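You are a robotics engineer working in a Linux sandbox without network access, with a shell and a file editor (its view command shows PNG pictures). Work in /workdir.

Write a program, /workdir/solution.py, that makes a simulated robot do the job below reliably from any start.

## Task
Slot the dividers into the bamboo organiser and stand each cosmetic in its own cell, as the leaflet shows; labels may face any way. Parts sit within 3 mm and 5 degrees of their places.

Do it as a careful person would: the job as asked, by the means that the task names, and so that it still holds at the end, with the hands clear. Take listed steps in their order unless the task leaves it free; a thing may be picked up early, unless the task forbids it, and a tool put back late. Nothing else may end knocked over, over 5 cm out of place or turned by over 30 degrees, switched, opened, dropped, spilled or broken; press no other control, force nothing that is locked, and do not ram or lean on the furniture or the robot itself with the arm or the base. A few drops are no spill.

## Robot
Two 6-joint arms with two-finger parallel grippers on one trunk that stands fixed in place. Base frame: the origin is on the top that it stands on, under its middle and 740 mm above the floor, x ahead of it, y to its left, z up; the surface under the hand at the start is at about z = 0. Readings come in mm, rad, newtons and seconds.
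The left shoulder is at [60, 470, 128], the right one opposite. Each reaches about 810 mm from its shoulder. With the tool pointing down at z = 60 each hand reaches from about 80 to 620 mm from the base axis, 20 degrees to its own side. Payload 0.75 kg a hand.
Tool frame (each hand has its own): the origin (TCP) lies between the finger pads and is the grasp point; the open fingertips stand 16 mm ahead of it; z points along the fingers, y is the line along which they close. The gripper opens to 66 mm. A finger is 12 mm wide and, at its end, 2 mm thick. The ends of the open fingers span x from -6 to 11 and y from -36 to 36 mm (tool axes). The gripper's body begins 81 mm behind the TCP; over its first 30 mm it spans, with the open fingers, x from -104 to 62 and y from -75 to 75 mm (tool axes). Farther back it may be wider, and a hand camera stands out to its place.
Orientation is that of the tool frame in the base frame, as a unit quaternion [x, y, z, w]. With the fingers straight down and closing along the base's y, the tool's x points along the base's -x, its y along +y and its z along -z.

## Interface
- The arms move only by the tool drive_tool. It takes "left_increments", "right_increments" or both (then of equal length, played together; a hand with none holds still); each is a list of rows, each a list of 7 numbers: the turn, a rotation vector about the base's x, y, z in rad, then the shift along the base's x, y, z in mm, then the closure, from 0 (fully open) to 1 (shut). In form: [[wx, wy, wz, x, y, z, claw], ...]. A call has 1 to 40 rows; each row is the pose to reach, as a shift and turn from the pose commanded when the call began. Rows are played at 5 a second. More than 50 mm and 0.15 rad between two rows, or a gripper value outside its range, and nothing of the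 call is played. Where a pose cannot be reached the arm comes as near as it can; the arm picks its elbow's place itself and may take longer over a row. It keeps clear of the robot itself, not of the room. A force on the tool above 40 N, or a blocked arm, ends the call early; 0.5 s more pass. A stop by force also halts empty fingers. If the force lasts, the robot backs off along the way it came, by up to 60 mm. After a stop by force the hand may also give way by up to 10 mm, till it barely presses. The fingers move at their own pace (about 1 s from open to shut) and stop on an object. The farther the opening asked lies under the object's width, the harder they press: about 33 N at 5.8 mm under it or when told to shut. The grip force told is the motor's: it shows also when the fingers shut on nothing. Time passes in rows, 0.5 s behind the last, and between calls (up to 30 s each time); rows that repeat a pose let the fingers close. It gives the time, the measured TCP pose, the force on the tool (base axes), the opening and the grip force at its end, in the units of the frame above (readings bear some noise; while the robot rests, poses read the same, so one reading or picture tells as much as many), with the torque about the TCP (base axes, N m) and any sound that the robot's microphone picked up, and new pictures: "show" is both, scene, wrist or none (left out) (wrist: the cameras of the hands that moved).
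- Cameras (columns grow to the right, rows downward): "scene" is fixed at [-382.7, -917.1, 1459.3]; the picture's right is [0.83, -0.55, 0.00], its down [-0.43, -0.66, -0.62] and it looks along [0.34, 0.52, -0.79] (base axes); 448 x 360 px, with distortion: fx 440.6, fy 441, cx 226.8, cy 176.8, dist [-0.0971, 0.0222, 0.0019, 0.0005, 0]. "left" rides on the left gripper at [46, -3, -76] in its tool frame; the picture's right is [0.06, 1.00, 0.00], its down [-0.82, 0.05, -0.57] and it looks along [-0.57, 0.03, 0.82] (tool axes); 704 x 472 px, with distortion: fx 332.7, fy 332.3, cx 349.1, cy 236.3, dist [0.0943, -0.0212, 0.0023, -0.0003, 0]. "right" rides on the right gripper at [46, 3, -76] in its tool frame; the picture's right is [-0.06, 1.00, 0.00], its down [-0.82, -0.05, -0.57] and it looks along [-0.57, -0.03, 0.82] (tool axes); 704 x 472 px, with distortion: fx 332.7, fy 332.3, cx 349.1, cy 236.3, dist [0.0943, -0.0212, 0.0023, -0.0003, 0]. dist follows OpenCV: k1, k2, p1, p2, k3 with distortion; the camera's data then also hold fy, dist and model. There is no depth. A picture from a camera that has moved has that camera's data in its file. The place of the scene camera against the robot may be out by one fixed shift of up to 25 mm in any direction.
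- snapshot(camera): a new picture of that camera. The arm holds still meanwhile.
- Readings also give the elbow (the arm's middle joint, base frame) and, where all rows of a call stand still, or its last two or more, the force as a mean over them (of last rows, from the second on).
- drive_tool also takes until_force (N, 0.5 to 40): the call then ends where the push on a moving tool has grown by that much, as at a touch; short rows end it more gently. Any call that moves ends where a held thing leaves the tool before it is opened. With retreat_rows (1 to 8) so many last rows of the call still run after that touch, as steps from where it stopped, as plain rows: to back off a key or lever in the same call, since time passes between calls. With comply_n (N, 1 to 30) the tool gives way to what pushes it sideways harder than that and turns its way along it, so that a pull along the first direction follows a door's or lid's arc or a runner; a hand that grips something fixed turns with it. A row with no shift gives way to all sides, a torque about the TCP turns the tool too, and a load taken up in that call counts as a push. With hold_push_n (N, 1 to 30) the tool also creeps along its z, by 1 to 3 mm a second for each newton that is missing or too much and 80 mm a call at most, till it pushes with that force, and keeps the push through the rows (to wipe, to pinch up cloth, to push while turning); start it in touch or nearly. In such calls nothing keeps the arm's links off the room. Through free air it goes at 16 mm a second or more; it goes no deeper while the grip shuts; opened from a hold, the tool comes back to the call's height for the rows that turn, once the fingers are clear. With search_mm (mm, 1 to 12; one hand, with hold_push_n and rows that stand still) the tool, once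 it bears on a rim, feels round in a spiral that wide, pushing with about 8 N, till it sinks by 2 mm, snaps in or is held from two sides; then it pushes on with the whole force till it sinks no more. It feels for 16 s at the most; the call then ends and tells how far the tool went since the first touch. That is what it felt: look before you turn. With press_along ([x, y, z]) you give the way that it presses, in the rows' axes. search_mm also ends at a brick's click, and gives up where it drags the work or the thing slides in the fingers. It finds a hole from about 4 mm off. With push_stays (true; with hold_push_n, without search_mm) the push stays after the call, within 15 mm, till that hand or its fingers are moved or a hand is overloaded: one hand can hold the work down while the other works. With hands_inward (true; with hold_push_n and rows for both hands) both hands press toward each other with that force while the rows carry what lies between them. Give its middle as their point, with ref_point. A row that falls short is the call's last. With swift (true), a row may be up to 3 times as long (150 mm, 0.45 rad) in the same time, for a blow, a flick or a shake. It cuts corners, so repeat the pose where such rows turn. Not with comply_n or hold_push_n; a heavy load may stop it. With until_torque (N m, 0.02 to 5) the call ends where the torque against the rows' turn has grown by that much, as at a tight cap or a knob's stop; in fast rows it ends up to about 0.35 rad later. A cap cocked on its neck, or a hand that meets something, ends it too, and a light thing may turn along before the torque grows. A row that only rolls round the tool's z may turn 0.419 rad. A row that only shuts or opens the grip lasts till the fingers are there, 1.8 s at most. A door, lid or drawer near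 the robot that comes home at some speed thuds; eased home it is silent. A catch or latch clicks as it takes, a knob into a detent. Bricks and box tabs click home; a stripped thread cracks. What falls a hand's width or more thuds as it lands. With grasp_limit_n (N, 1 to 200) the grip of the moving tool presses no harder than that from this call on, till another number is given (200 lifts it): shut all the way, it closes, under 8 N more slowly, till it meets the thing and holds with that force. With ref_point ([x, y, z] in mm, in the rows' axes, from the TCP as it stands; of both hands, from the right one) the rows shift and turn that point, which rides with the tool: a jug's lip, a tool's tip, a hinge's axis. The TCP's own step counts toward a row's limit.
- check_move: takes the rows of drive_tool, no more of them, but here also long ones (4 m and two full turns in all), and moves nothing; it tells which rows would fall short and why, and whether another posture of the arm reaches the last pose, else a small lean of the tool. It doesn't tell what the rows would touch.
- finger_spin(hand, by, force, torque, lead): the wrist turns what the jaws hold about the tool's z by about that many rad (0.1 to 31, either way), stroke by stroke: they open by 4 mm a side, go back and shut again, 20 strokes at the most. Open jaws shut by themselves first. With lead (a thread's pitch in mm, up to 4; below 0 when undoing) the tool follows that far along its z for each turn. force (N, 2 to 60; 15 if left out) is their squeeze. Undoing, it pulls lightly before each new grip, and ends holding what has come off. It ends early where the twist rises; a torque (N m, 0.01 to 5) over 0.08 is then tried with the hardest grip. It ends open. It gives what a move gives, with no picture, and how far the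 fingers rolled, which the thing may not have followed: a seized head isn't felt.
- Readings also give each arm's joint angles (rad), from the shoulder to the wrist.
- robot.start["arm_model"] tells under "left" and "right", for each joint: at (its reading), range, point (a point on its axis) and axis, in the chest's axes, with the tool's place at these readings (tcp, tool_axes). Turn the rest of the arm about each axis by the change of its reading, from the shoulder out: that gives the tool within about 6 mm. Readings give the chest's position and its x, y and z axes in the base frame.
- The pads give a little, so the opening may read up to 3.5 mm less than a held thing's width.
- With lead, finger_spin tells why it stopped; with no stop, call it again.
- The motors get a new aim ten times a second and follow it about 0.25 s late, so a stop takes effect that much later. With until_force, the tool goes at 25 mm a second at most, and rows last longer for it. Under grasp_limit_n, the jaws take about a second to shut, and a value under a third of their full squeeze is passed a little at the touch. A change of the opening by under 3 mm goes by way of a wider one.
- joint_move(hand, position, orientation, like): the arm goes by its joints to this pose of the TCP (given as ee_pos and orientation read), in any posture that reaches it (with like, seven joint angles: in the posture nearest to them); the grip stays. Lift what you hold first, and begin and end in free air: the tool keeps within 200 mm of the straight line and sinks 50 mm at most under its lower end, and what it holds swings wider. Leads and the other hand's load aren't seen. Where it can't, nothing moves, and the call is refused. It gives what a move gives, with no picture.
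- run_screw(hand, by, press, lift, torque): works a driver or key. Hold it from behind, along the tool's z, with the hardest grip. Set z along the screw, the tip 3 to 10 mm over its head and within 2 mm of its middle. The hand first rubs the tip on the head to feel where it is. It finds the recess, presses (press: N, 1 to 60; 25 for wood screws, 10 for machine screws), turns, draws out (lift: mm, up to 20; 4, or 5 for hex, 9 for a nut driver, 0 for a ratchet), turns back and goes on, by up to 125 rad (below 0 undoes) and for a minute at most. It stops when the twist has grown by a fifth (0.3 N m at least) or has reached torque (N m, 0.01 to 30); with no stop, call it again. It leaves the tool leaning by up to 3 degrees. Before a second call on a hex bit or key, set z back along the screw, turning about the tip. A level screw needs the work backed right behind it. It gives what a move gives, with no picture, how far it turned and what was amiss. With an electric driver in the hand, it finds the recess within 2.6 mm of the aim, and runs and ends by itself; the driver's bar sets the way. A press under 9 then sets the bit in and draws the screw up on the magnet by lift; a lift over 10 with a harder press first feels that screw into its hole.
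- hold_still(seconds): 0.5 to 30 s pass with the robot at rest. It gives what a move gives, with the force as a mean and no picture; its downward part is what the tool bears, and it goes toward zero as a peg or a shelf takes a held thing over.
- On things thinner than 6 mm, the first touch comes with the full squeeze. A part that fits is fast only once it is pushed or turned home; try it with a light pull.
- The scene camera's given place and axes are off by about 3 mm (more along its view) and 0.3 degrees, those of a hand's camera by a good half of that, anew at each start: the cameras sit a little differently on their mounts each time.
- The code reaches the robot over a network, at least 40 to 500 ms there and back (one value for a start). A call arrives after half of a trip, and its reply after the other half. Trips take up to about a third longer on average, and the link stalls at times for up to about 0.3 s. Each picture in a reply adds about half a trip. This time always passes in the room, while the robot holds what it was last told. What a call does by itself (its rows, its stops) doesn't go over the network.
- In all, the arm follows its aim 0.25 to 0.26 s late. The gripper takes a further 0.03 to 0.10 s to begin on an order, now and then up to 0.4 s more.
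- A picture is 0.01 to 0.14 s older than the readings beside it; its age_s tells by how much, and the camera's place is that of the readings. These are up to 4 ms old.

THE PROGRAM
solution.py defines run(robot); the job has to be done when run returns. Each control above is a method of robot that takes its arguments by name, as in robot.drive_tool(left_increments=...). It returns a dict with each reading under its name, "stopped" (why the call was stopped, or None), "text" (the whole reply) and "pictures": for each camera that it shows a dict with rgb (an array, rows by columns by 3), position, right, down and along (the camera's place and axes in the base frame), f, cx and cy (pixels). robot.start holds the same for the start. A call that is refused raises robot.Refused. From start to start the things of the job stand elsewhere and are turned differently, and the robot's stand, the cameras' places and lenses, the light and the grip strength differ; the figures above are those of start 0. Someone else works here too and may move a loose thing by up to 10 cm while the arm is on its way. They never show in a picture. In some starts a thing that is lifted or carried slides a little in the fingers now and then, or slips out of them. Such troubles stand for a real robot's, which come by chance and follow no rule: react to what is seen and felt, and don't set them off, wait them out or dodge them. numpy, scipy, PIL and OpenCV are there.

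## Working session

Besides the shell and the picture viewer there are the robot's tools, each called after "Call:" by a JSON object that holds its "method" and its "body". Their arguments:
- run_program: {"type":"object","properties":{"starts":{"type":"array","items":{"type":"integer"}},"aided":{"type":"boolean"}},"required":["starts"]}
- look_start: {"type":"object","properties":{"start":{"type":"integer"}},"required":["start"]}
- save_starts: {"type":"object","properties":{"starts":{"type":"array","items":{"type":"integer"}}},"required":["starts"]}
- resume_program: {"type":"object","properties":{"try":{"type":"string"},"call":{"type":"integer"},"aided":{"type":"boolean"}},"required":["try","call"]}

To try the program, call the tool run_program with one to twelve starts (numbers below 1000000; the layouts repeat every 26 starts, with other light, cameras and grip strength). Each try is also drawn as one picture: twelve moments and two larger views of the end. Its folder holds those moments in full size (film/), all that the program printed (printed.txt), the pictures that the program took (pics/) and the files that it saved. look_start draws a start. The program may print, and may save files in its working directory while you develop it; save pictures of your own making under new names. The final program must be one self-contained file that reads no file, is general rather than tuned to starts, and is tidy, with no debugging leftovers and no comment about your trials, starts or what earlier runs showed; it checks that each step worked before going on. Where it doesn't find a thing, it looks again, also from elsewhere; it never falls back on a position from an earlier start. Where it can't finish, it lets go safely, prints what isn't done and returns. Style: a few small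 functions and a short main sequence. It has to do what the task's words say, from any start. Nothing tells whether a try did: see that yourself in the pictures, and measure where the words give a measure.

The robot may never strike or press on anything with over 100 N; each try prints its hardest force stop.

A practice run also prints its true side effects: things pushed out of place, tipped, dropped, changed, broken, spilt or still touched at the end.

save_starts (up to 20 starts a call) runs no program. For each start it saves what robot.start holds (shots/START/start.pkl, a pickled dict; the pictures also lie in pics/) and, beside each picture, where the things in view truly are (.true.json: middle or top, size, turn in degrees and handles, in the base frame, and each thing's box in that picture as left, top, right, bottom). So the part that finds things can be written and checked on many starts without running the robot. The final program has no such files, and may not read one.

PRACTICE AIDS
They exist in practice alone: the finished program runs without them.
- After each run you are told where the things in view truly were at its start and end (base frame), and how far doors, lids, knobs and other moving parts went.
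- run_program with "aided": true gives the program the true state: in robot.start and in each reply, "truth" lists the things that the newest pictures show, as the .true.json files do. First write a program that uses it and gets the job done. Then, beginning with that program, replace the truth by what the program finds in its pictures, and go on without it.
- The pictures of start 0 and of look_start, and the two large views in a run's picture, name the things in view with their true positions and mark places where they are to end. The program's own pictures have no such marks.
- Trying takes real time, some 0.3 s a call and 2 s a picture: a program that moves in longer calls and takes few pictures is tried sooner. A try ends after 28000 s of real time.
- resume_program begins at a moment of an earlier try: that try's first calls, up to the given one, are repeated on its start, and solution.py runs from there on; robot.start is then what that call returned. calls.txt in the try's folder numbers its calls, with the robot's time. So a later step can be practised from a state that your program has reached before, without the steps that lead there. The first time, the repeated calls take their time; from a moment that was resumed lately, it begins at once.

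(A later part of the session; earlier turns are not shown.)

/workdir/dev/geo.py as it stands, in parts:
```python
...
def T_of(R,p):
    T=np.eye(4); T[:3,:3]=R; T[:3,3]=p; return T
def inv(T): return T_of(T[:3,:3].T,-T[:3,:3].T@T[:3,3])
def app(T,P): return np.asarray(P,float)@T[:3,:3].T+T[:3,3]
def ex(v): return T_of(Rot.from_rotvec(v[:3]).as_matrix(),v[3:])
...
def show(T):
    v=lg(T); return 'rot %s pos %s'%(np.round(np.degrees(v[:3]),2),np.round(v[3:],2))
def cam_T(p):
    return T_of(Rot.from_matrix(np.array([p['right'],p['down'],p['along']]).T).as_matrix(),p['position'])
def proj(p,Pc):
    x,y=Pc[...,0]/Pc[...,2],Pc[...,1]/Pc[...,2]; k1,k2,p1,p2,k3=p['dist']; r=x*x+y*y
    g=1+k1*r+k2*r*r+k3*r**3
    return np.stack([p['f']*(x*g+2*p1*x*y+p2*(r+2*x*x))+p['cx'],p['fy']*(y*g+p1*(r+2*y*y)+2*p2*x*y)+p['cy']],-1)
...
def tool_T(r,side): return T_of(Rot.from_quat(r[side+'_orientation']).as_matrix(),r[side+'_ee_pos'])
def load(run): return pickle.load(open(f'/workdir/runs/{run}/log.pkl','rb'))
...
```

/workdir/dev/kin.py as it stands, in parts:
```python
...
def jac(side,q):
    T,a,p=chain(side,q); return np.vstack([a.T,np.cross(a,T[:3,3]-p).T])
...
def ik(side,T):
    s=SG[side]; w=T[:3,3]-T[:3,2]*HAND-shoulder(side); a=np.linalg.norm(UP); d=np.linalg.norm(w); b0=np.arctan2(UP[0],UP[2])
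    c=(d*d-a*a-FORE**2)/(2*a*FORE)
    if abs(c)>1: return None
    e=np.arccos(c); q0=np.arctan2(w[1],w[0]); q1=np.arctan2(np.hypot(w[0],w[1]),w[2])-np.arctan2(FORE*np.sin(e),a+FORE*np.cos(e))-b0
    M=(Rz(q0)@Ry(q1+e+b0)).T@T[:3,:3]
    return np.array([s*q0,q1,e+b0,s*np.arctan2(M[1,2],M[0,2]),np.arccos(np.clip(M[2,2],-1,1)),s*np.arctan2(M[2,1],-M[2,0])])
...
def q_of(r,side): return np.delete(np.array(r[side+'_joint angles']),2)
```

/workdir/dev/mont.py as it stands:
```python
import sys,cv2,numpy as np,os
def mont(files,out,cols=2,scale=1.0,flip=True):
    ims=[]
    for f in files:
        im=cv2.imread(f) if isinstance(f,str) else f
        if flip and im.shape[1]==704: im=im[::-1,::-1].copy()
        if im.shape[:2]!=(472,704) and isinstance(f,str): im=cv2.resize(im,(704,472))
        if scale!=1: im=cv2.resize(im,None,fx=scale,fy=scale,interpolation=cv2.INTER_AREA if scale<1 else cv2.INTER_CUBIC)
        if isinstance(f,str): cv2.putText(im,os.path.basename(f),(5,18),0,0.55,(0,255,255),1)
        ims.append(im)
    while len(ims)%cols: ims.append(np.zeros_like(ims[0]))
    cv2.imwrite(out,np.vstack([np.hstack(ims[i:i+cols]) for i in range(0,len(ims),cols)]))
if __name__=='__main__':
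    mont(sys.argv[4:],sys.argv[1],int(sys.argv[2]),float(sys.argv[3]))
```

Call:
{"method": "run_program", "body": {"starts": [0,12]}}

```text
start 0: the program ran to its end; ended at 192 s after 130 calls; force stops 0; side effects: none; picture: runs/005_start0/film.png
truly, at the start (base frame, mm): long divider middle [203.0, 263.0, 26.0], turned -90.0 degrees; long divider middle [257.0, 263.0, 26.0], turned -90.0 degrees; short divider middle [311.0, 263.0, 26.0], turned -90.0 degrees; short divider middle [365.0, 263.0, 26.0], turned -90.0 degrees; short divider middle [419.0, 263.0, 26.0], turned -90.0 degrees; primer bottle middle [329.0, -229.0, 58.0], turned 86.0 degrees; face mist middle [216.0, -402.0, 54.0], turned 23.0 degrees; lip gloss middle [347.0, -297.0, 57.0], turned -90.0 degrees; kabuki brush middle [116.0, -39.0, 46.0], turned -19.0 degrees; red lipstick middle [108.0, -104.0, 38.0], turned 119.0 degrees; pink lipstick middle [157.0, 74.0, 38.0], turned 67.0 degrees; orange lipstick middle [188.0, 123.0, 46.0], turned -39.0 degrees; blush stick middle [247.0, -174.0, 43.0], turned -34.0 degrees; blue nail varnish middle [97.0, -261.0, 14.0], turned -93.0 degrees; green nail varnish middle [432.0, -302.0, 45.0], turned 120.0 degrees; yellow nail varnish middle [333.0, -151.0, 45.0], turned 14.0 degrees
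truly, at the end (base frame, mm): long divider middle [203.0, 263.0, 26.0], turned -90.0 degrees; long divider middle [257.0, 263.0, 26.0], turned -90.0 degrees; short divider middle [311.0, 263.0, 26.0], turned -90.0 degrees; short divider middle [365.0, 263.0, 26.0], turned -90.0 degrees; short divider middle [419.0, 263.0, 26.0], turned -90.0 degrees; primer bottle middle [329.0, -229.0, 58.0], turned 86.0 degrees; face mist middle [216.0, -402.0, 54.0], turned 23.0 degrees; lip gloss middle [347.0, -297.0, 57.0], turned -90.0 degrees; kabuki brush middle [116.0, -39.0, 46.0], turned -19.0 degrees; red lipstick middle [108.0, -104.0, 38.0], turned 119.0 degrees; pink lipstick middle [157.0, 74.0, 38.0], turned 67.0 degrees; orange lipstick middle [188.0, 123.0, 46.0], turned -39.0 degrees; blush stick middle [247.0, -174.0, 43.0], turned -34.0 degrees; blue nail varnish middle [97.0, -261.0, 14.0], turned -93.0 degrees; green nail varnish middle [432.0, -302.0, 45.0], turned 120.0 degrees; yellow nail varnish middle [333.0, -151.0, 45.0], turned 14.0 degrees
.8] 138.3
right cmd [309.4 -60.1 159.4] err [ 1.7 -2.9  0.1] rot [ 0.5   0.64 -0.14] None [1.9, 2.0, 2.8] 139.1
right cmd [306.3 -60.  156.2] err [ 1.4 -3.   1.5] rot [ 0.42  0.56 -0.13] None [-1.0, -3.2, 1.5] 139.9
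right cmd [303.1 -60.  153.1] err [ 2.2 -2.5  2.5] rot [ 0.55  0.61 -0.11] None [0.4, 1.4, 3.2] 140.7
right cmd [300. -60. 150.] err [ 1.1 -3.1  1.6] rot [ 0.68  0.66 -0.1 ] None [1.9, 2.1, 3.6] 141.6
right cmd [296.9 -60.1 146.9] err [ 1.3 -2.6  1.3] rot [ 0.52  0.54 -0.08] None [0.9, 1.8, 4.1] 142.4
right cmd [293.7 -60.2 143.9] err [ 2.6 -2.4  1.8] rot [ 0.66  0.6  -0.06] None [1.4, 1.4, 3.2] 143.2
right cmd [290.5 -60.3 140.8] err [ 1.9 -1.3  1.9] rot [ 0.62  0.28 -0.2 ] None [1.1, 0.7, 1.8] 144.0
right cmd [287.4 -60.4 137.9] err [ 1.8 -2.5  0.8] rot [ 0.5   0.59 -0.18] None [2.6, 3.1, 3.2] 144.8
right cmd [158.3   4.3 211.8] err [ 3.5 -2.3 -2.6] rot [-0.55 -0.41 -0.34] None [-4.1, -12.7, -5.0] 158.6
right cmd [ 166.3 -119.4  165.8] err [-0.  -0.2 -2.1] rot [-0.22  0.53 -0.65] None [2.6, 7.7, 2.2] 161.4
right cmd [ 248.8 -194.6  167.2] err [-5.1  1.5  0.2] rot [-0.15  0.85  0.08] None [2.9, 5.5, 1.6] 163.3
right cmd [184.9 -78.3 201. ] err [ 0.6 -2.4 -1.7] rot [-0.29  0.8   0.25] None [-0.9, -7.3, -3.7] 165.1
right cmd [ 321.1 -197.9  168. ] err [0.  1.2 4. ] rot [0.68 0.88 0.2 ] None [0.0, 1.6, 2.5] 167.4
right cmd [ 313.7 -307.2  188.4] err [-0.9  0.4  2.8] rot [0.17 1.72 0.42] None [4.7, 3.0, 2.7] 169.4
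right cmd [ 203.1 -136.6  211.3] err [-1.2 -4.4 -2.2] rot [-0.1   0.73  0.21] None [-2.1, -7.3, -3.1] 172.1
right cmd [410.  -97.  242.1] err [-0.8  0.4 -5.3] rot [-0.66  1.92 -0.06] None [-12.0, -11.1, -7.8] 174.7
right cmd [ 201.5 -147.8  238.6] err [ 3.1 -0.3 -1.6] rot [-0.2   0.63  0.2 ] None [3.9, 6.8, 3.5] 177.6
right cmd [179.   -4.7 204.3] err [ 0.7 -1.4 -3.5] rot [-0.32 -0.2  -0.27] None [-2.3, -11.4, -3.5] 179.7
right cmd [ 172.3 -108.6  191.4] err [-0.5  0.3 -4.6] rot [-0.11  0.72 -0.42] None [2.9, 8.2, 1.8] 181.9
right cmd [168.2 -90.  198.3] err [-2.2  1.3 -3.9] rot [-0.67  0.23  0.52] None [2.6, 8.5, 2.3] 183.6
right cmd [181.2 -51.9 209.8] err [ 0.4 -3.4 -3.5] rot [-0.51  0.09 -0.06] None [1.2, 0.2, 0.0] 185.4
right cmd [ 179.2 -105.2  192.4] err [-0.2 -0.7 -3.4] rot [-0.16  0.65 -0.29] None [1.9, 7.7, 1.9] 187.3
right cmd [ 263.  -175.   192.2] err [-2.6 -2.6 -3.2] rot [-0.81  1.56  0.1 ] None [-3.0, -3.8, -2.1] 190.0
right cmd [324.4 -89.2 195.8] err [-3.  -0.8 -5.9] rot [-0.66  1.73  0.25] None [-6.7, -8.6, -3.0] 191.8

start 12: the program ran to its end; ended at 212 s after 130 calls; force stops 0; side effects: none; picture: runs/005_start12/film.png
truly, at the start (base frame, mm): long divider middle [203.0, 263.0, 26.0], turned -90.0 degrees; long divider middle [257.0, 263.0, 26.0], turned -90.0 degrees; short divider middle [311.0, 263.0, 26.0], turned -90.0 degrees; short divider middle [365.0, 263.0, 26.0], turned -90.0 degrees; short divider middle [419.0, 263.0, 26.0], turned -90.0 degrees; primer bottle middle [115.0, -321.0, 50.0], turned -157.0 degrees; face mist middle [127.0, 70.0, 54.0], turned -127.0 degrees; lip gloss middle [347.0, -297.0, 57.0], turned -90.0 degrees; kabuki brush middle [412.0, 150.0, 54.0], turned -179.0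 degrees; red lipstick middle [417.0, -38.0, 46.0], turned 123.0 degrees; pink lipstick middle [575.0, -248.0, 38.0], turned 127.0 degrees; orange lipstick middle [394.0, -237.0, 46.0], turned -146.0 degrees; blush stick middle [438.0, -292.0, 43.0], turned -32.0 degrees; blue nail varnish middle [314.0, -158.0, 45.0], turned -45.0 degrees; green nail varnish middle [183.0, -218.0, 45.0], turned -40.0 degrees; yellow nail varnish middle [272.0, -287.0, 45.0], turned -105.0 degrees
truly, at the end (base frame, mm): long divider middle [203.0, 263.0, 26.0], turned -90.0 degrees; long divider middle [257.0, 263.0, 26.0], turned -90.0 degrees; short divider middle [311.0, 263.0, 26.0], turned -90.0 degrees; short divider middle [365.0, 263.0, 26.0], turned -90.0 degrees; short divider middle [419.0, 263.0, 26.0], turned -90.0 degrees; primer bottle middle [115.0, -321.0, 50.0], turned -157.0 degrees; face mist middle [127.0, 70.0, 54.0], turned -127.0 degrees; lip gloss middle [347.0, -297.0, 57.0], turned -90.0 degrees; kabuki brush middle [412.0, 150.0, 54.0], turned -179.0 degrees; red lipstick middle [417.0, -38.0, 46.0], turned 123.0 degrees; pink lipstick middle [575.0, -248.0, 38.0], turned 127.0 degrees; orange lipstick middle [394.0, -237.0, 46.0], turned -146.0 degrees; blush stick middle [438.0, -292.0, 43.0], turned -32.0 degrees; blue nail varnish middle [314.0, -158.0, 45.0], turned -45.0 degrees; green nail varnish middle [183.0, -218.0, 45.0], turned -40.0 degrees; yellow nail varnish middle [272.0, -287.0, 45.0], turned -105.0 degrees
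[2.0, 2.5, 3.1] 153.7
right cmd [309.4 -60.1 159.4] err [ 0.7 -2.4  2.4] rot [0.22 0.87 0.11] None [-1.5, -2.9, 1.6] 154.6
right cmd [306.3 -60.  156.2] err [ 1.9 -2.1  4.3] rot [ 0.66  0.83 -0.03] None [1.0, 0.3, 2.7] 155.5
right cmd [303.1 -60.  153.1] err [ 2.  -2.1  5.2] rot [0.7  0.57 0.09] None [0.8, 0.3, 2.7] 156.5
right cmd [300. -60. 150.] err [ 1.5 -2.6  5. ] rot [0.61 1.01 0.  ] None [0.2, -1.0, 2.4] 157.4
right cmd [296.9 -60.1 146.9] err [ 1.8 -1.   4.9] rot [0.72 0.65 0.12] None [1.3, 1.1, 3.5] 158.4
right cmd [293.7 -60.2 143.9] err [ 1.7 -2.3  2.9] rot [0.53 1.05 0.03] None [0.2, -0.6, 2.0] 159.4
right cmd [290.5 -60.3 140.8] err [ 3.  -2.3  3.4] rot [0.79 0.91 0.05] None [1.3, 1.3, 3.3] 160.4
right cmd [287.4 -60.4 137.9] err [ 1.9 -1.6  3.5] rot [0.76 0.61 0.07] None [0.0, -1.5, 1.9] 161.3
right cmd [158.3   4.3 211.8] err [-0.2 -2.7 -1.4] rot [-0.2  -0.19 -0.27] None [-3.5, -12.4, -4.8] 175.7
right cmd [ 166.3 -119.4  165.8] err [ 0.4 -1.2 -0.9] rot [-0.38  0.85 -0.6 ] None [1.7, 7.9, 2.1] 178.8
right cmd [ 248.8 -194.6  167.2] err [-2.2 -1.4  1.8] rot [-0.16  1.36  0.52] None [3.2, 5.2, 2.6] 180.8
right cmd [184.9 -78.3 201. ] err [ 0.6 -2.  -2.9] rot [-0.07  0.8   0.63] None [-1.2, -8.2, -3.3] 182.9
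right cmd [ 321.1 -197.9  168. ] err [ 0.1 -0.5  6.7] rot [0.67 0.71 0.22] None [-0.2, 1.0, 3.4] 185.4
right cmd [ 313.7 -307.2  188.4] err [-0.8 -1.3  2.5] rot [-0.02  2.    0.63] None [5.4, 2.6, 1.3] 187.7
right cmd [ 203.1 -136.6  211.3] err [-2.5 -5.   0.2] rot [-0.09  0.99  0.12] None [-3.1, -6.8, -3.4] 190.6
right cmd [410.  -97.  242.1] err [-1.3 -1.3 -1.8] rot [-0.76  2.   -0.22] None [-12.1, -11.4, -6.9] 193.4
right cmd [ 201.5 -147.8  238.6] err [-0.4  0.1 -0.5] rot [0.08 0.86 0.24] None [4.8, 7.0, 3.9] 196.5
right cmd [179.   -4.7 204.3] err [-1.  -3.3 -0.5] rot [-0.11  0.05  0.09] None [-1.6, -11.1, -4.2] 198.8
right cmd [ 172.3 -108.6  191.4] err [ 1.4 -0.4 -1.4] rot [-0.37  0.73 -0.54] None [2.3, 10.1, 1.7] 201.3
right cmd [168.2 -90.  198.3] err [-2.   0.5 -2.7] rot [-0.28  0.49  0.54] None [0.7, 6.1, 0.6] 203.2
right cmd [181.2 -51.9 209.8] err [ 1.3 -2.2 -2.8] rot [-0.44  0.08  0.18] None [0.4, 3.0, -0.1] 205.2
right cmd [ 179.2 -105.2  192.4] err [ 1.5  0.9 -1.5] rot [-0.2   0.75 -0.3 ] None [1.6, 7.8, 0.9] 207.3
right cmd [ 263.  -175.   192.2] err [-4.3 -3.4 -1.1] rot [-0.67  2.06 -0.04] None [-2.9, -3.2, -2.9] 210.2
right cmd [324.4 -89.2 195.8] err [-4.7 -4.8 -2. ] rot [-0.92  1.98 -0.05] None [-6.7, -7.5, -3.6] 212.3
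```

```bash
cd /workdir; ls runs
```

```text
002_start1
004_start0
005_start0
005_start12
```

```bash
cd /workdir; cat > dev/plot.py <<'EOF'
import numpy as np,cv2
COL=[(200,0,0),(0,0,220),(0,150,0),(0,140,220),(160,0,160),(120,120,0),(0,0,0)]
def panel(series,title='',w=420,h=260,dots=False):
    im=np.full((h,w,3),255,np.uint8)
    xs=np.concatenate([s[0] for s in series]); ys=np.concatenate([s[1] for s in series])
    x0,x1,y0,y1=xs.min(),xs.max()+1e-9,ys.min(),ys.max()+1e-9
    f=lambda x,y:np.c_[45+(np.asarray(x)-x0)/(x1-x0)*(w-55),h-20-(np.asarray(y)-y0)/(y1-y0)*(h-45)].astype(np.int32)
    for y in np.linspace(y0,y1,5):
        p=f([x0,x1],[y,y]); cv2.line(im,tuple(p[0]),tuple(p[1]),(225,225,225)); cv2.putText(im,'%.3g'%y,(0,p[0][1]+4),0,.38,(0,0,0))
    for x in np.linspace(x0,x1,5): cv2.putText(im,'%.3g'%x,(f([x],[y0])[0][0]-18,h-5),0,.38,(0,0,0))
    for k,s in enumerate(series):
        p=f(s[0],s[1])
        if not dots: cv2.polylines(im,[p],False,COL[k%7],1,cv2.LINE_AA)
        for q in p: cv2.circle(im,tuple(q),2 if dots else 1,COL[k%7],-1)
    cv2.putText(im,title,(50,14),0,.45,(0,0,0)); return im
def grid(ps,cols,out):
    while len(ps)%cols: ps.append(np.full_like(ps[0],255))
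    cv2.imwrite(out,np.vstack([np.hstack(ps[i:i+cols]) for i in range(0,len(ps),cols)]))
EOF
cat > dev/t3.py <<'EOF'
from geo import *
from kin import *
from plot import *
np.set_printoptions(precision=3,suppress=True,linewidth=200)
ps=[]
for run in ['005_start0','005_start12']:
  d=load(run)
  for side in ['left','right']:
    L=[e for e in d['log'] if e['side']==side]
    L=L[1:49] if side=='left' else L[2:50]
    qc=np.array([ik(side,T_of(e['cR'],e['cp'])) for e in L]); qm=np.array([q_of(e['r'],side) for e in L])
    tau=np.array([jac(side,q).T@np.r_[np.array(e['r'][side+'_wrist_torque'])*1000,e['r'][side+'_force']]/1000 for q,e in zip(qm,L)])
    t=np.arange(len(L))
    if side=='left' or run=='005_start0':
      for j in range(6): ps.append(panel([(t,(qc-qc[0])[:,j]*1e3),(t,(qm-qc[0])[:,j]*1e3),(t,tau[:,j]*(10 if j<3 else 50))],f'{run} {side} j{j}',w=540,h=250))
grid(ps,3,'../v/a.png')
EOF
cd dev; python3 t3.py
```

```text
(no output)
```

View /workdir/v/a.png

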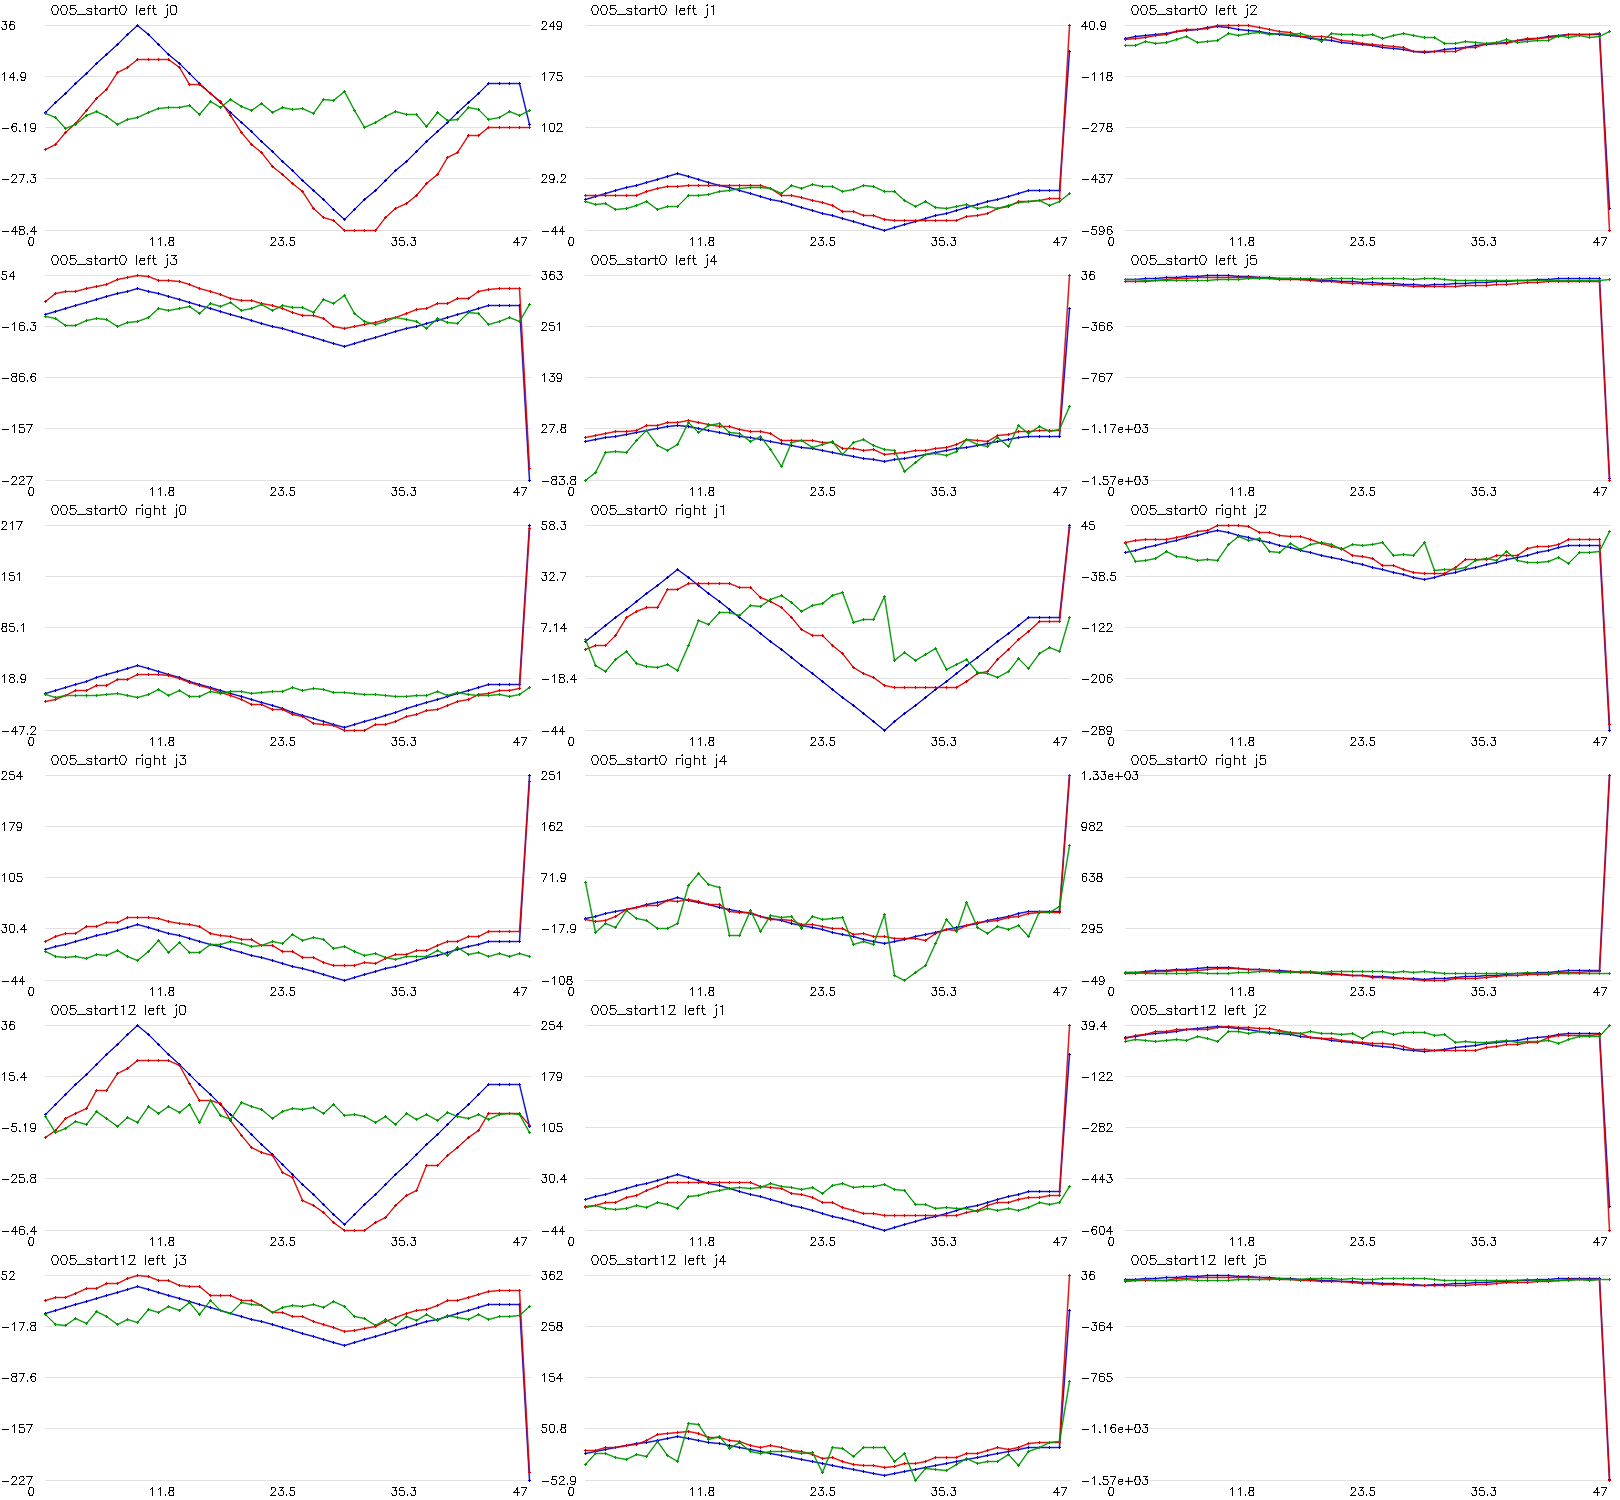

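```bash
cd /workdir; cat > dev/t3.py <<'EOF'
from geo import *
from kin import *
from plot import *
np.set_printoptions(precision=1,suppress=True,linewidth=200)
ps=[]
for run in ['005_start0','005_start12']:
  d=load(run)
  for side in ['left','right']:
    L=[e for e in d['log'] if e['side']==side]
    L=L[0:48] if side=='left' else L[1:49]
    qc=np.array([ik(side,T_of(e['cR'],e['cp'])) for e in L]); qm=np.array([q_of(e['r'],side) for e in L])
    t=np.arange(len(L))
    for j in range(6): ps.append(panel([((qc-qc[0])[:,j]*1e3,(qm-qc)[:,j]*1e3)],f'{run} {side} j{j}',w=280,h=220))
    if run=='005_start0' and side=='left':
        for e,q in zip(L[8:22]+L[-5:],np.r_[qm[8:22],qm[-5:]]): print(np.round((q-qm[0])*1e3).astype(int),e['r'][side+'_ee_pos'],e['r'][side+'_orientation'])
grid(ps,6,'../v/a.png')
EOF
cd dev; python3 t3.py
```

```text
[35  9 35 29 29 26] [275.5, 102.9, 133.7] [0.497, 0.866, -0.002, -0.051]
[37 12 39 31 36 28] [273.1, 104.0, 131.0] [0.496, 0.866, 0.0, -0.058]
[40 12 49 35 35 31] [270.2, 105.3, 127.9] [0.495, 0.866, 0.002, -0.063]
[40 14 49 33 40 33] [269.7, 106.5, 127.5] [0.495, 0.866, 0.004, -0.066]
[40 14 49 28 35 33] [271.1, 105.9, 127.3] [0.495, 0.866, 0.004, -0.062]
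[40 14 46 28 31 31] [272.4, 104.8, 128.5] [0.497, 0.866, 0.003, -0.058]
[37 14 42 26 26 28] [274.4, 103.8, 129.0] [0.497, 0.866, 0.002, -0.055]
[30 14 35 22 26 21] [278.6, 103.8, 131.2] [0.498, 0.866, 0.001, -0.051]
[30 14 30 17 21 17] [281.2, 102.8, 132.6] [0.499, 0.866, 0.001, -0.045]
[26 14 25 12 17 14] [284.6, 102.5, 133.9] [0.499, 0.866, 0.001, -0.04]
[23 14 14  8 17 12] [288.1, 101.2, 137.0] [0.499, 0.866, 0.0, -0.034]
[17  9 14  3 12  9] [291.3, 101.9, 138.8] [0.499, 0.866, 0.0, -0.028]
[10  0 13  0 -4  0] [296.1, 101.3, 143.2] [0.5, 0.866, -0.005, -0.016]
[ 5  0 11  0 -4 -5] [298.0, 101.9, 144.1] [0.5, 0.866, -0.006, -0.014]
[ 9 -9 14 12 17 -2] [291.9, 104.2, 147.1] [0.5, 0.866, -0.007, -0.024]
[12 -9 21 15 15  2] [289.5, 104.5, 144.3] [0.499, 0.866, -0.007, -0.028]
[12 -7 21 17 19  2] [288.8, 104.5, 143.6] [0.499, 0.866, -0.006, -0.031]
[12 -5 21 17 19  2] [288.6, 104.5, 143.2] [0.499, 0.866, -0.006, -0.031]
[12 -5 23 17 19  2] [288.2, 104.7, 143.0] [0.499, 0.866, -0.006, -0.032]
```

View /workdir/v/a.png

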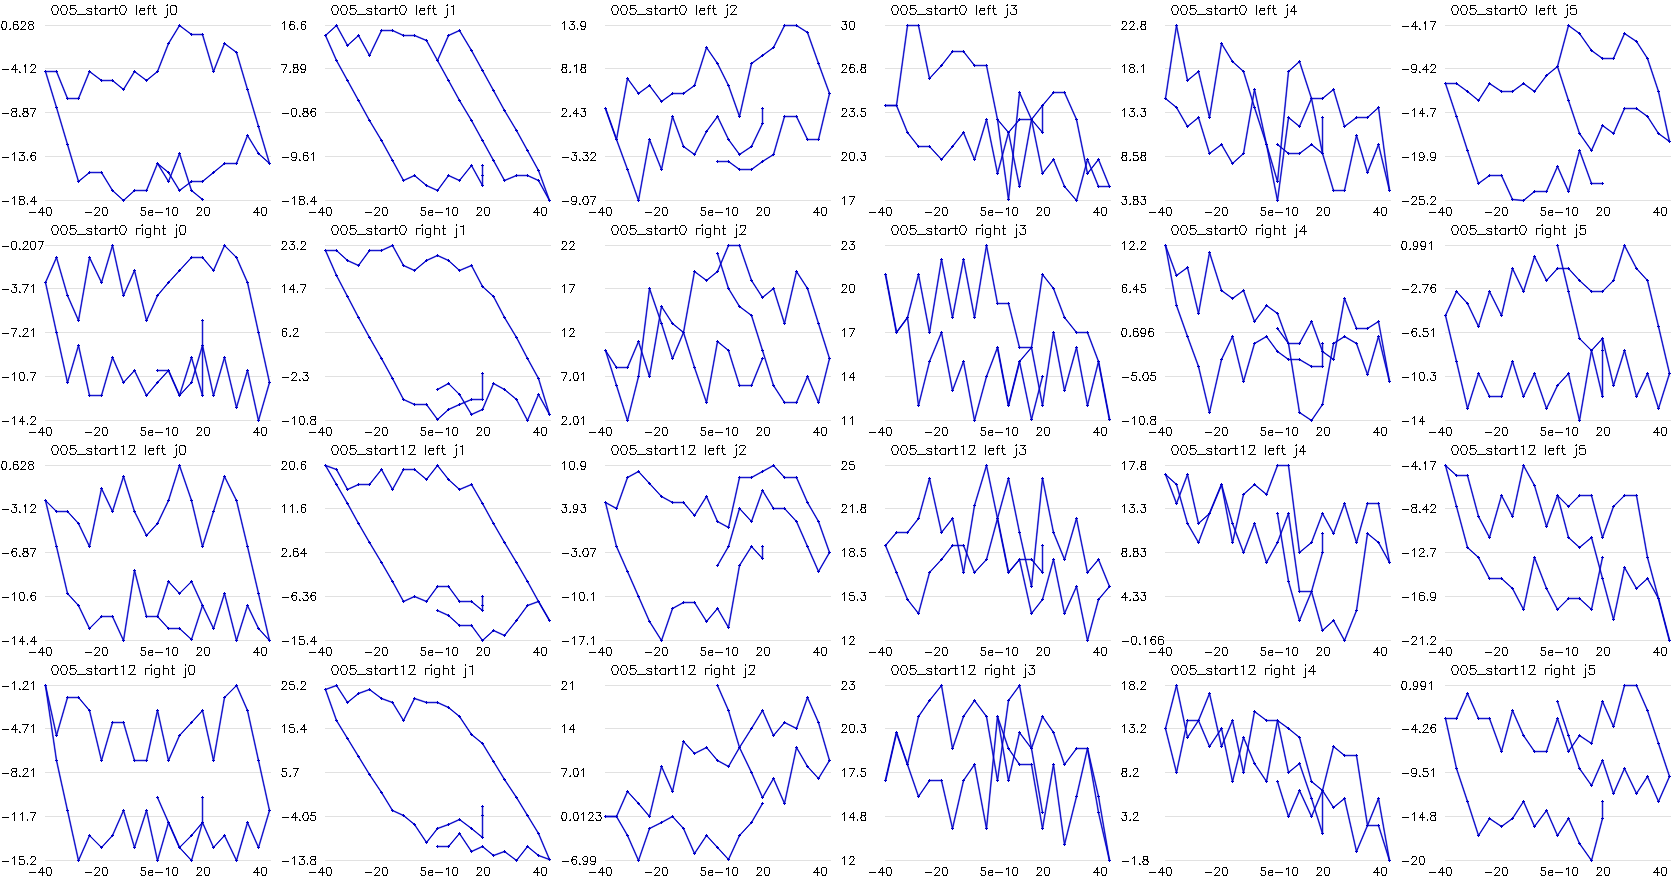

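```bash
cd /workdir; cat > dev/t4.py <<'EOF'
from geo import *
import glob
ims={'left':[],'right':[]}
for s in range(30):
    d=pickle.load(open(f'../shots/{s}/start.pkl','rb'))
    if s<8: print(s,[(d['pictures'][c]['f'],d['pictures'][c]['fy'],d['pictures'][c]['cx'],d['pictures'][c]['cy'],list(map(float,d['pictures'][c]['dist']))) for c in ['left','right']][0], show(inv(tool_T(d,'left'))@cam_T(d['pictures']['left'])))
d=load('005_start0')
for e in d['log']:
    p=e['r'].get('pictures',{}).get(e['side'])
    if p: ims[e['side']].append(p['rgb'])
out=[]
for s in ims:
    a=np.array(ims[s]).astype(float); m=np.percentile(a,85,axis=0)
    out.append(np.clip((m/255)**0.5*300,0,255).astype(np.uint8)[:,:,::-1])
d=load('004_start0'); a=d['log'][14]['r']['pictures']['right']['rgb']
out.append(np.clip((a/255)**0.5*300,0,255).astype(np.uint8)[:,:,::-1])
from mont import mont
mont(out,'../v/a.png',2,1.2,False)
EOF
cd dev; python3 t4.py
```

```text
0 (332.7, 332.3, 349.1, 236.3, [0.0943, -0.0212, 0.0023, -0.0003, 0.0]) rot [-27.98 -26.52  83.58] pos [ 46.94  -3.16 -75.73]
1 (332.7, 332.3, 349.1, 236.3, [0.0943, -0.0212, 0.0023, -0.0003, 0.0]) rot [-28.09 -26.53  83.64] pos [ 47.14  -3.31 -75.82]
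2 (332.7, 332.3, 349.1, 236.3, [0.0943, -0.0212, 0.0023, -0.0003, 0.0]) rot [-28.12 -26.51  83.64] pos [ 46.86  -1.88 -75.69]
3 (332.7, 332.3, 349.1, 236.3, [0.0943, -0.0212, 0.0023, -0.0003, 0.0]) rot [-28.06 -26.37  83.6 ] pos [ 47.14  -2.46 -75.59]
4 (332.7, 332.3, 349.1, 236.3, [0.0943, -0.0212, 0.0023, -0.0003, 0.0]) rot [-28.06 -26.44  83.68] pos [ 46.14  -2.31 -75.69]
5 (332.7, 332.3, 349.1, 236.3, [0.0943, -0.0212, 0.0023, -0.0003, 0.0]) rot [-27.98 -26.45  83.6 ] pos [ 45.63  -3.16 -75.52]
6 (332.7, 332.3, 349.1, 236.3, [0.0943, -0.0212, 0.0023, -0.0003, 0.0]) rot [-28.05 -26.48  83.55] pos [ 46.81  -1.98 -75.39]
7 (332.7, 332.3, 349.1, 236.3, [0.0943, -0.0212, 0.0023, -0.0003, 0.0]) rot [-28.02 -26.5   83.56] pos [ 46.25  -3.17 -75.72]
```

View /workdir/v/a.png

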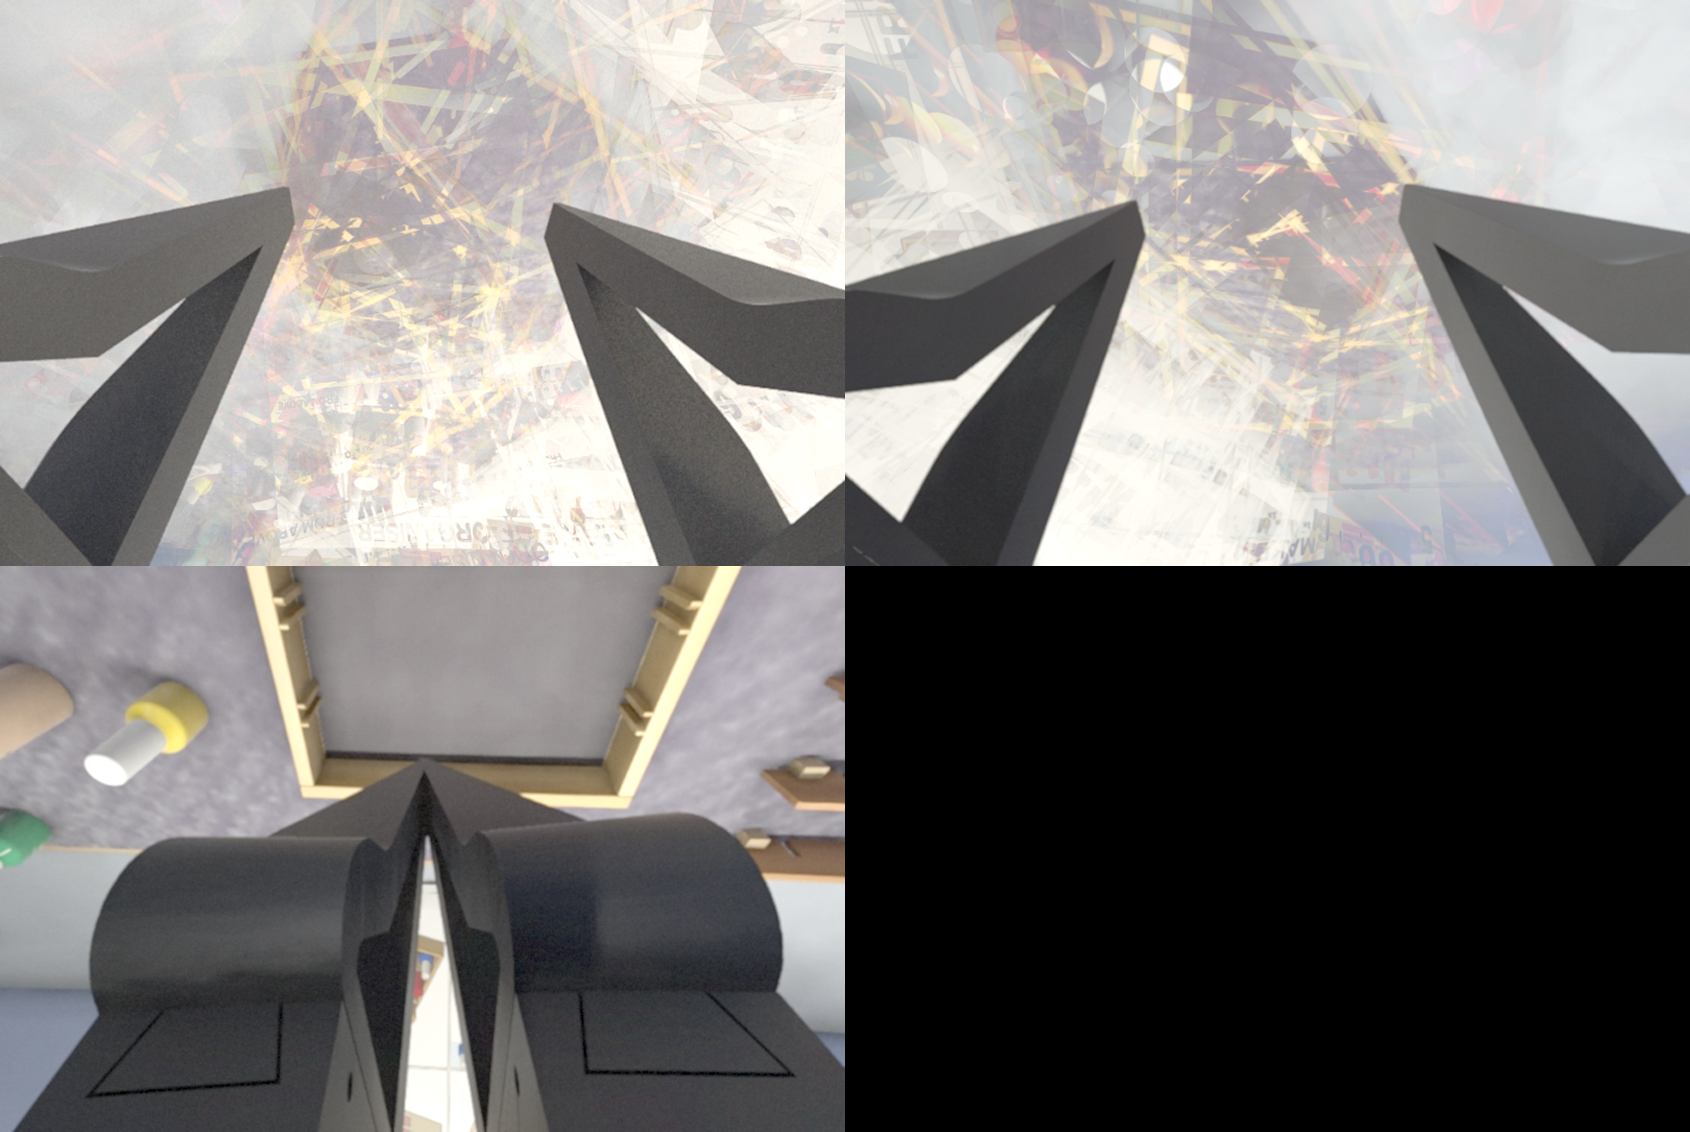

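```bash
cd /workdir; cat > dev/edge.py <<'EOF'
from geo import *
def openmask(side):
    m=np.zeros((472,704),np.uint8)
    if side=='left': P=[[(0,203),(240,155),(246,186),(126,472),(0,472)],[(704,241),(462,169),(453,197),(548,472),(704,472)]]
    else: P=[[(0,239),(243,166),(250,196),(157,472),(0,472)],[(704,194),(466,152),(461,183),(580,472),(704,472)]]
    for p in P: cv2.fillPoly(m,[np.array(p)],1)
    return cv2.dilate(m,np.ones((21,21),np.uint8))>0
def seg(a,b,bright,step=5,margin=2):
    a,b=np.array(a,float),np.array(b,float); L=np.linalg.norm(b-a); n=max(1,int((L-2*margin)/step)+1)
    t=(np.linspace(margin,L-margin,n) if n>1 else np.array([L/2]))[:,None]; d=(b-a)/L
    return np.c_[a+t*d,np.tile(d,(n,1)),np.tile(bright,(n,1))]
def rectE(cx,cy,hx,hy,z,s,step=5):
    return np.vstack([seg((cx+k*hx,cy-hy,z),(cx+k*hx,cy+hy,z),(-k*s,0,0),step) for k in(-1,1)]+[seg((cx-hx,cy+k*hy,z),(cx+hx,cy+k*hy,z),(0,-k*s,0),step) for k in(-1,1)])
def feat(p):
    a=p['rgb'].astype(np.float32); return a[...,0]-0.5*a[...,2]
def normals(p,Tci,E):
    P=app(Tci,E[:,:3]); ok=(P[:,2]>20)&(np.hypot(P[:,0],P[:,1])<1.4*P[:,2]); P[~ok]=(0,0,100)
    uv=proj(p,P); t=proj(p,P+E[:,3:6]@Tci[:3,:3].T*.1)-uv; t/=np.linalg.norm(t,axis=1,keepdims=True)+1e-9
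    n=np.c_[-t[:,1],t[:,0]]; b=proj(p,P+E[:,6:9]@Tci[:3,:3].T*.1)-uv; n*=np.sign((n*b).sum(1))[:,None]
    ok&=(uv>3).all(1)&(uv[:,0]<700)&(uv[:,1]<468)
    return uv,t,n,ok
def measure(p,F,mask,Tci,E,R):
    uv,t,n,ok=normals(p,Tci,E)
    ok[ok]&=~mask[uv[ok,1].astype(int),uv[ok,0].astype(int)]
    s=np.arange(-R-1,R+1.01,0.5)
    xy=uv[:,None,None]+s[None,:,None,None]*n[:,None,None]+np.array([-2,-1,0,1,2.])[None,None,:,None]*t[:,None,None]
    pr=map_coordinates(F,[xy[...,1],xy[...,0]],order=1,mode='nearest').mean(2)
    g=pr[:,4:]-pr[:,:-4]; s=s[2:-2]
    k=np.argmax(g*np.exp(-.5*(s/R)**2),1); i=np.arange(len(k)); ok&=(k>0)&(k<len(s)-1); k=np.clip(k,1,len(s)-2)
    a,b,c=g[i,k-1],g[i,k],g[i,k+1]; off=s[k]+.5*np.clip(.5*(a-c)/np.minimum(a-2*b+c,-1e-6),-1,1)
    ok&=b>6
    return ok,uv+n*off[:,None],n,b
def solve(p,Tci,E,m,n,w,sig,prior=None):
    for it in range(4):
        P=app(Tci,E[:,:3]); r=((proj(p,P)-m)*n).sum(1)
        J=np.stack([((proj(p,app(ex(np.eye(6)[k]*1e-5),P))-m)*n).sum(1)-r for k in range(6)],1)/1e-5
        W=w/(1+(r/sig)**2)**2
        H=J.T@(J*W[:,None])+np.diag([300]*3+[.01]*3)*sig**2; Tci=ex(-np.linalg.solve(H,J.T@(W*r)))@Tci
    return Tci,r,H
def coarse(p,F,mask,Tci,E,RR=45):
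    gx,gy=[cv2.Sobel(cv2.GaussianBlur(F,(0,0),1.5),cv2.CV_32F,a,1-a)/8*~mask for a in(1,0)]
    gx,gy=[np.pad(np.clip(g,-10,10),RR+2) for g in(gx,gy)]
    best=(-1e9,)
    for roll in np.radians(np.arange(-6,6.1,1)):
      for sc in (-8,0,8):
        T=ex([0,0,roll,0,0,sc])@Tci; uv,t,n,ok=normals(p,T,E); S=0
        for (u,v),(a,b) in zip(np.round(uv[ok]).astype(int)+2,n[ok]): S=S+a*gx[v:v+2*RR+1:2,u:u+2*RR+1:2]+b*gy[v:v+2*RR+1:2,u:u+2*RR+1:2]
        j,i=np.unravel_index(np.argmax(S),S.shape)
        if S[j,i]>best[0]: best=(S[j,i],T,ok,uv+[2*i-RR,2*j-RR],n)
    _,T,ok,m,n=best
    return solve(p,T,E[ok],m[ok],n[ok],1,5)[0]
def fit(p,side,T0,E,docoarse=True):
    F=feat(p); mask=openmask(side); Tci=inv(T0)
    if docoarse: Tci=coarse(p,F,mask,Tci,E)
    for R in (10,6,4,3,2,2):
        ok,m,n,b=measure(p,F,mask,Tci,E,R)
        Tci,r,H=solve(p,Tci,E[ok],m[ok],n[ok],np.minimum(b[ok]/25,1),R/2.5)
    return inv(Tci),ok,m,n,r,H
EOF
cat > dev/t5.py <<'EOF'
from edge import *
from mont import mont
import sys
def model(t=8,bw=4):
    parts=[rectE(295,18,72,94,48,1),rectE(295,18,72-t,94-t,48,-1),rectE(315,18,145,365,8,1,10),rectE(315,18,145-bw,365-bw,8,-1,10)]
    for k,x in enumerate(range(203,420,54)): parts.append(rectE(x,263,2,85.5 if k<2 else 63.5,44,1,10))
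    return np.vstack(parts),np.concatenate([[i]*len(p) for i,p in enumerate(parts)])
if __name__=='__main__':
  E,ids=model(); res=[]; ims=[]
  for run in ['005_start0','005_start12']:
    d=load(run)
    for e in d['log']:
        s=e['side']; p=e['r'].get('pictures',{}).get(s)
        if not p: continue
        T0=cam_T(p); T,ok,m,n,r,H=fit(p,s,T0,E)
        print(s,show(inv(T0)@T),ok.sum(),(abs(r)<1).sum(),'%.2f'%np.median(abs(r)),np.round([np.median(r[ids[ok]==k]) if (ids[ok]==k).any() else 0 for k in range(5)],2))
        res.append(dict(run=run,side=s,T=T,T0=T0,H=H,r={k:v for k,v in e['r'].items() if k!='pictures'},p=p,good=(abs(r)<1).mean()))
        im=p['rgb'][:,:,::-1].copy(); uv=normals(p,inv(T),E)
        for q in uv[0][uv[3]]: cv2.circle(im,tuple(np.round(q).astype(int)),1,(0,255,0),-1)
        ims.append(im)
  pickle.dump(res,open('fits.pkl','wb')); mont(ims[0:32:2],'../v/a.png',4,0.6)
EOF
cd dev; time python3 t5.py | head -34
```

```text
left rot [-0.53 -0.08  0.29] pos [ 1.58 -2.69 -4.4 ] 341 317 0.20 [ 0.08 -0.06  0.03  0.4   1.2 ]
left rot [-0.55 -0.13  0.6 ] pos [ 0.98  0.58 -4.27] 461 400 0.18 [ 0.09  0.05 -0.08  1.22 -0.09]
left rot [-0.87 -0.43 -0.15] pos [-1.05  0.71 -5.69] 434 388 0.18 [ 0.12 -0.12 -0.19  1.18  0.25]
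left rot [ 0.54 -0.07  0.78] pos [ 0.33  2.34 -5.4 ] 395 327 0.20 [ 0.1   0.02 -0.02  1.44  0.07]
left rot [-0.77 -0.41  0.15] pos [ 0.88  2.33 -4.65] 418 338 0.16 [ 0.12  0.    0.07  1.41 -0.05]
left rot [-0.35 -1.15 -0.29] pos [ 2.26 -0.74 -6.1 ] 388 351 0.20 [ 0.16 -0.11 -0.23  1.79  0.16]
left rot [-0.78 -0.5   0.13] pos [-0.34  2.28 -4.97] 411 359 0.15 [ 0.08 -0.06 -0.1   1.3   0.  ]
left rot [0.25 0.18 0.48] pos [-0.1   1.04 -5.58] 368 289 0.30 [ 0.2  -0.17 -0.61  1.48  0.  ]
left rot [-1.   -0.16  0.34] pos [-0.71 -0.11 -4.79] 437 384 0.24 [ 0.1  -0.12 -0.07  1.07 -0.08]
left rot [-0.19 -0.1   0.3 ] pos [ 2.25 -0.45 -3.66] 450 418 0.18 [ 0.05 -0.    0.11  0.68  0.15]
left rot [-0.28  0.38  0.76] pos [-0.28 -0.83 -4.18] 556 453 0.26 [ 0.16 -0.05 -0.45  1.16  0.14]
left rot [-0.14  0.51  1.1 ] pos [-2.17  1.3  -4.45] 333 290 0.21 [-0.01 -0.15  0.06  0.64  0.  ]
left rot [-0.8   0.48  0.91] pos [-1.43 -1.14 -3.5 ] 383 356 0.25 [ 0.11 -0.12  0.14  0.63  0.  ]
left rot [0.45 0.02 0.48] pos [ 0.86  2.93 -4.35] 302 254 0.17 [-0.   -0.12 -0.28  1.8   0.  ]
left rot [-0.37  0.56  1.14] pos [-1.78  0.95 -5.11] 429 363 0.31 [ 0.09 -0.05  0.05  0.72  0.08]
left rot [-0.75  0.05  0.8 ] pos [-0.12 -0.18 -3.14] 433 381 0.17 [ 0.07 -0.01 -0.08  1.02  0.14]
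right rot [-2.92  1.2  -3.29] pos [-1.3  -2.19  0.51] 400 333 0.22 [ 0.27 -0.01 -0.11  1.98  0.21]
right rot [-1.49  1.04 -5.27] pos [-4.34  3.81 -0.34] 442 370 0.33 [0.19 0.09 0.39 1.15 0.  ]
right rot [ 0.4   1.67 -5.91] pos [-5.05  6.17 -3.48] 377 286 0.30 [0.19 0.29 0.16 0.97 0.  ]
right rot [-1.13  0.48 -5.09] pos [-3.39  5.19 -1.44] 464 405 0.27 [0.13 0.15 0.09 1.24 0.  ]
right rot [ 2.11  1.33 -5.47] pos [-3.03  3.24 -4.63] 412 367 0.40 [0.17 0.2  0.29 0.96 0.  ]
right rot [ 3.36  2.88 -3.91] pos [-4.47  4.99 -4.61] 553 422 0.41 [ 0.27  0.41 -0.04  1.2   0.38]
right rot [-0.51  0.09 -5.2 ] pos [-3.59  3.88 -1.32] 494 419 0.29 [0.19 0.12 0.07 1.44 0.  ]
right rot [ 2.88  0.59 -3.13] pos [-4.58  8.49 -3.11] 559 452 0.33 [ 0.33  0.02 -0.12  1.47  0.48]
right rot [-0.93  0.54 -5.29] pos [-3.96  2.46 -0.68] 413 340 0.32 [0.26 0.1  0.06 1.32 0.  ]
right rot [-2.55  1.25 -3.73] pos [-1.62  0.45 -1.05] 301 264 0.15 [ 0.19  0.09 -0.06  1.36  0.3 ]
right rot [-1.56  0.29 -4.7 ] pos [-3.45  3.96 -1.02] 427 362 0.25 [0.18 0.1  0.1  1.34 0.  ]
right rot [-1.46  0.84 -5.02] pos [-4.04  2.4  -0.11] 400 341 0.26 [0.19 0.13 0.11 1.31 0.  ]
right rot [-2.02  1.99 -4.81] pos [-2.47  2.12 -0.46] 393 327 0.21 [0.16 0.12 0.06 1.49 0.19]
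right rot [-1.65  1.   -5.09] pos [-3.88  4.21 -0.77] 385 333 0.27 [0.12 0.14 0.22 1.35 0.  ]
right rot [ 2.38  1.16 -4.91] pos [-7.17  6.17 -5.32] 512 417 0.41 [ 0.38  0.09 -0.19  1.15  0.56]
right rot [ 2.65  1.04 -4.46] pos [-5.09  6.1  -2.86] 499 422 0.38 [ 0.35  0.05 -0.84  1.68  0.15]
left rot [-3.48  1.23 -3.45] pos [-4.99 -8.38 -0.35] 337 252 0.27 [ 0.09 -0.25 -0.99  1.46  0.11]
left rot [-0.3   0.74 -6.29] pos [-1.96 -0.1  -1.5 ] 439 382 0.15 [-0.04 -0.1  -0.06  1.01 -0.09]
real	0m16.834s
user	0m16.641s
sys	0m0.388s
```

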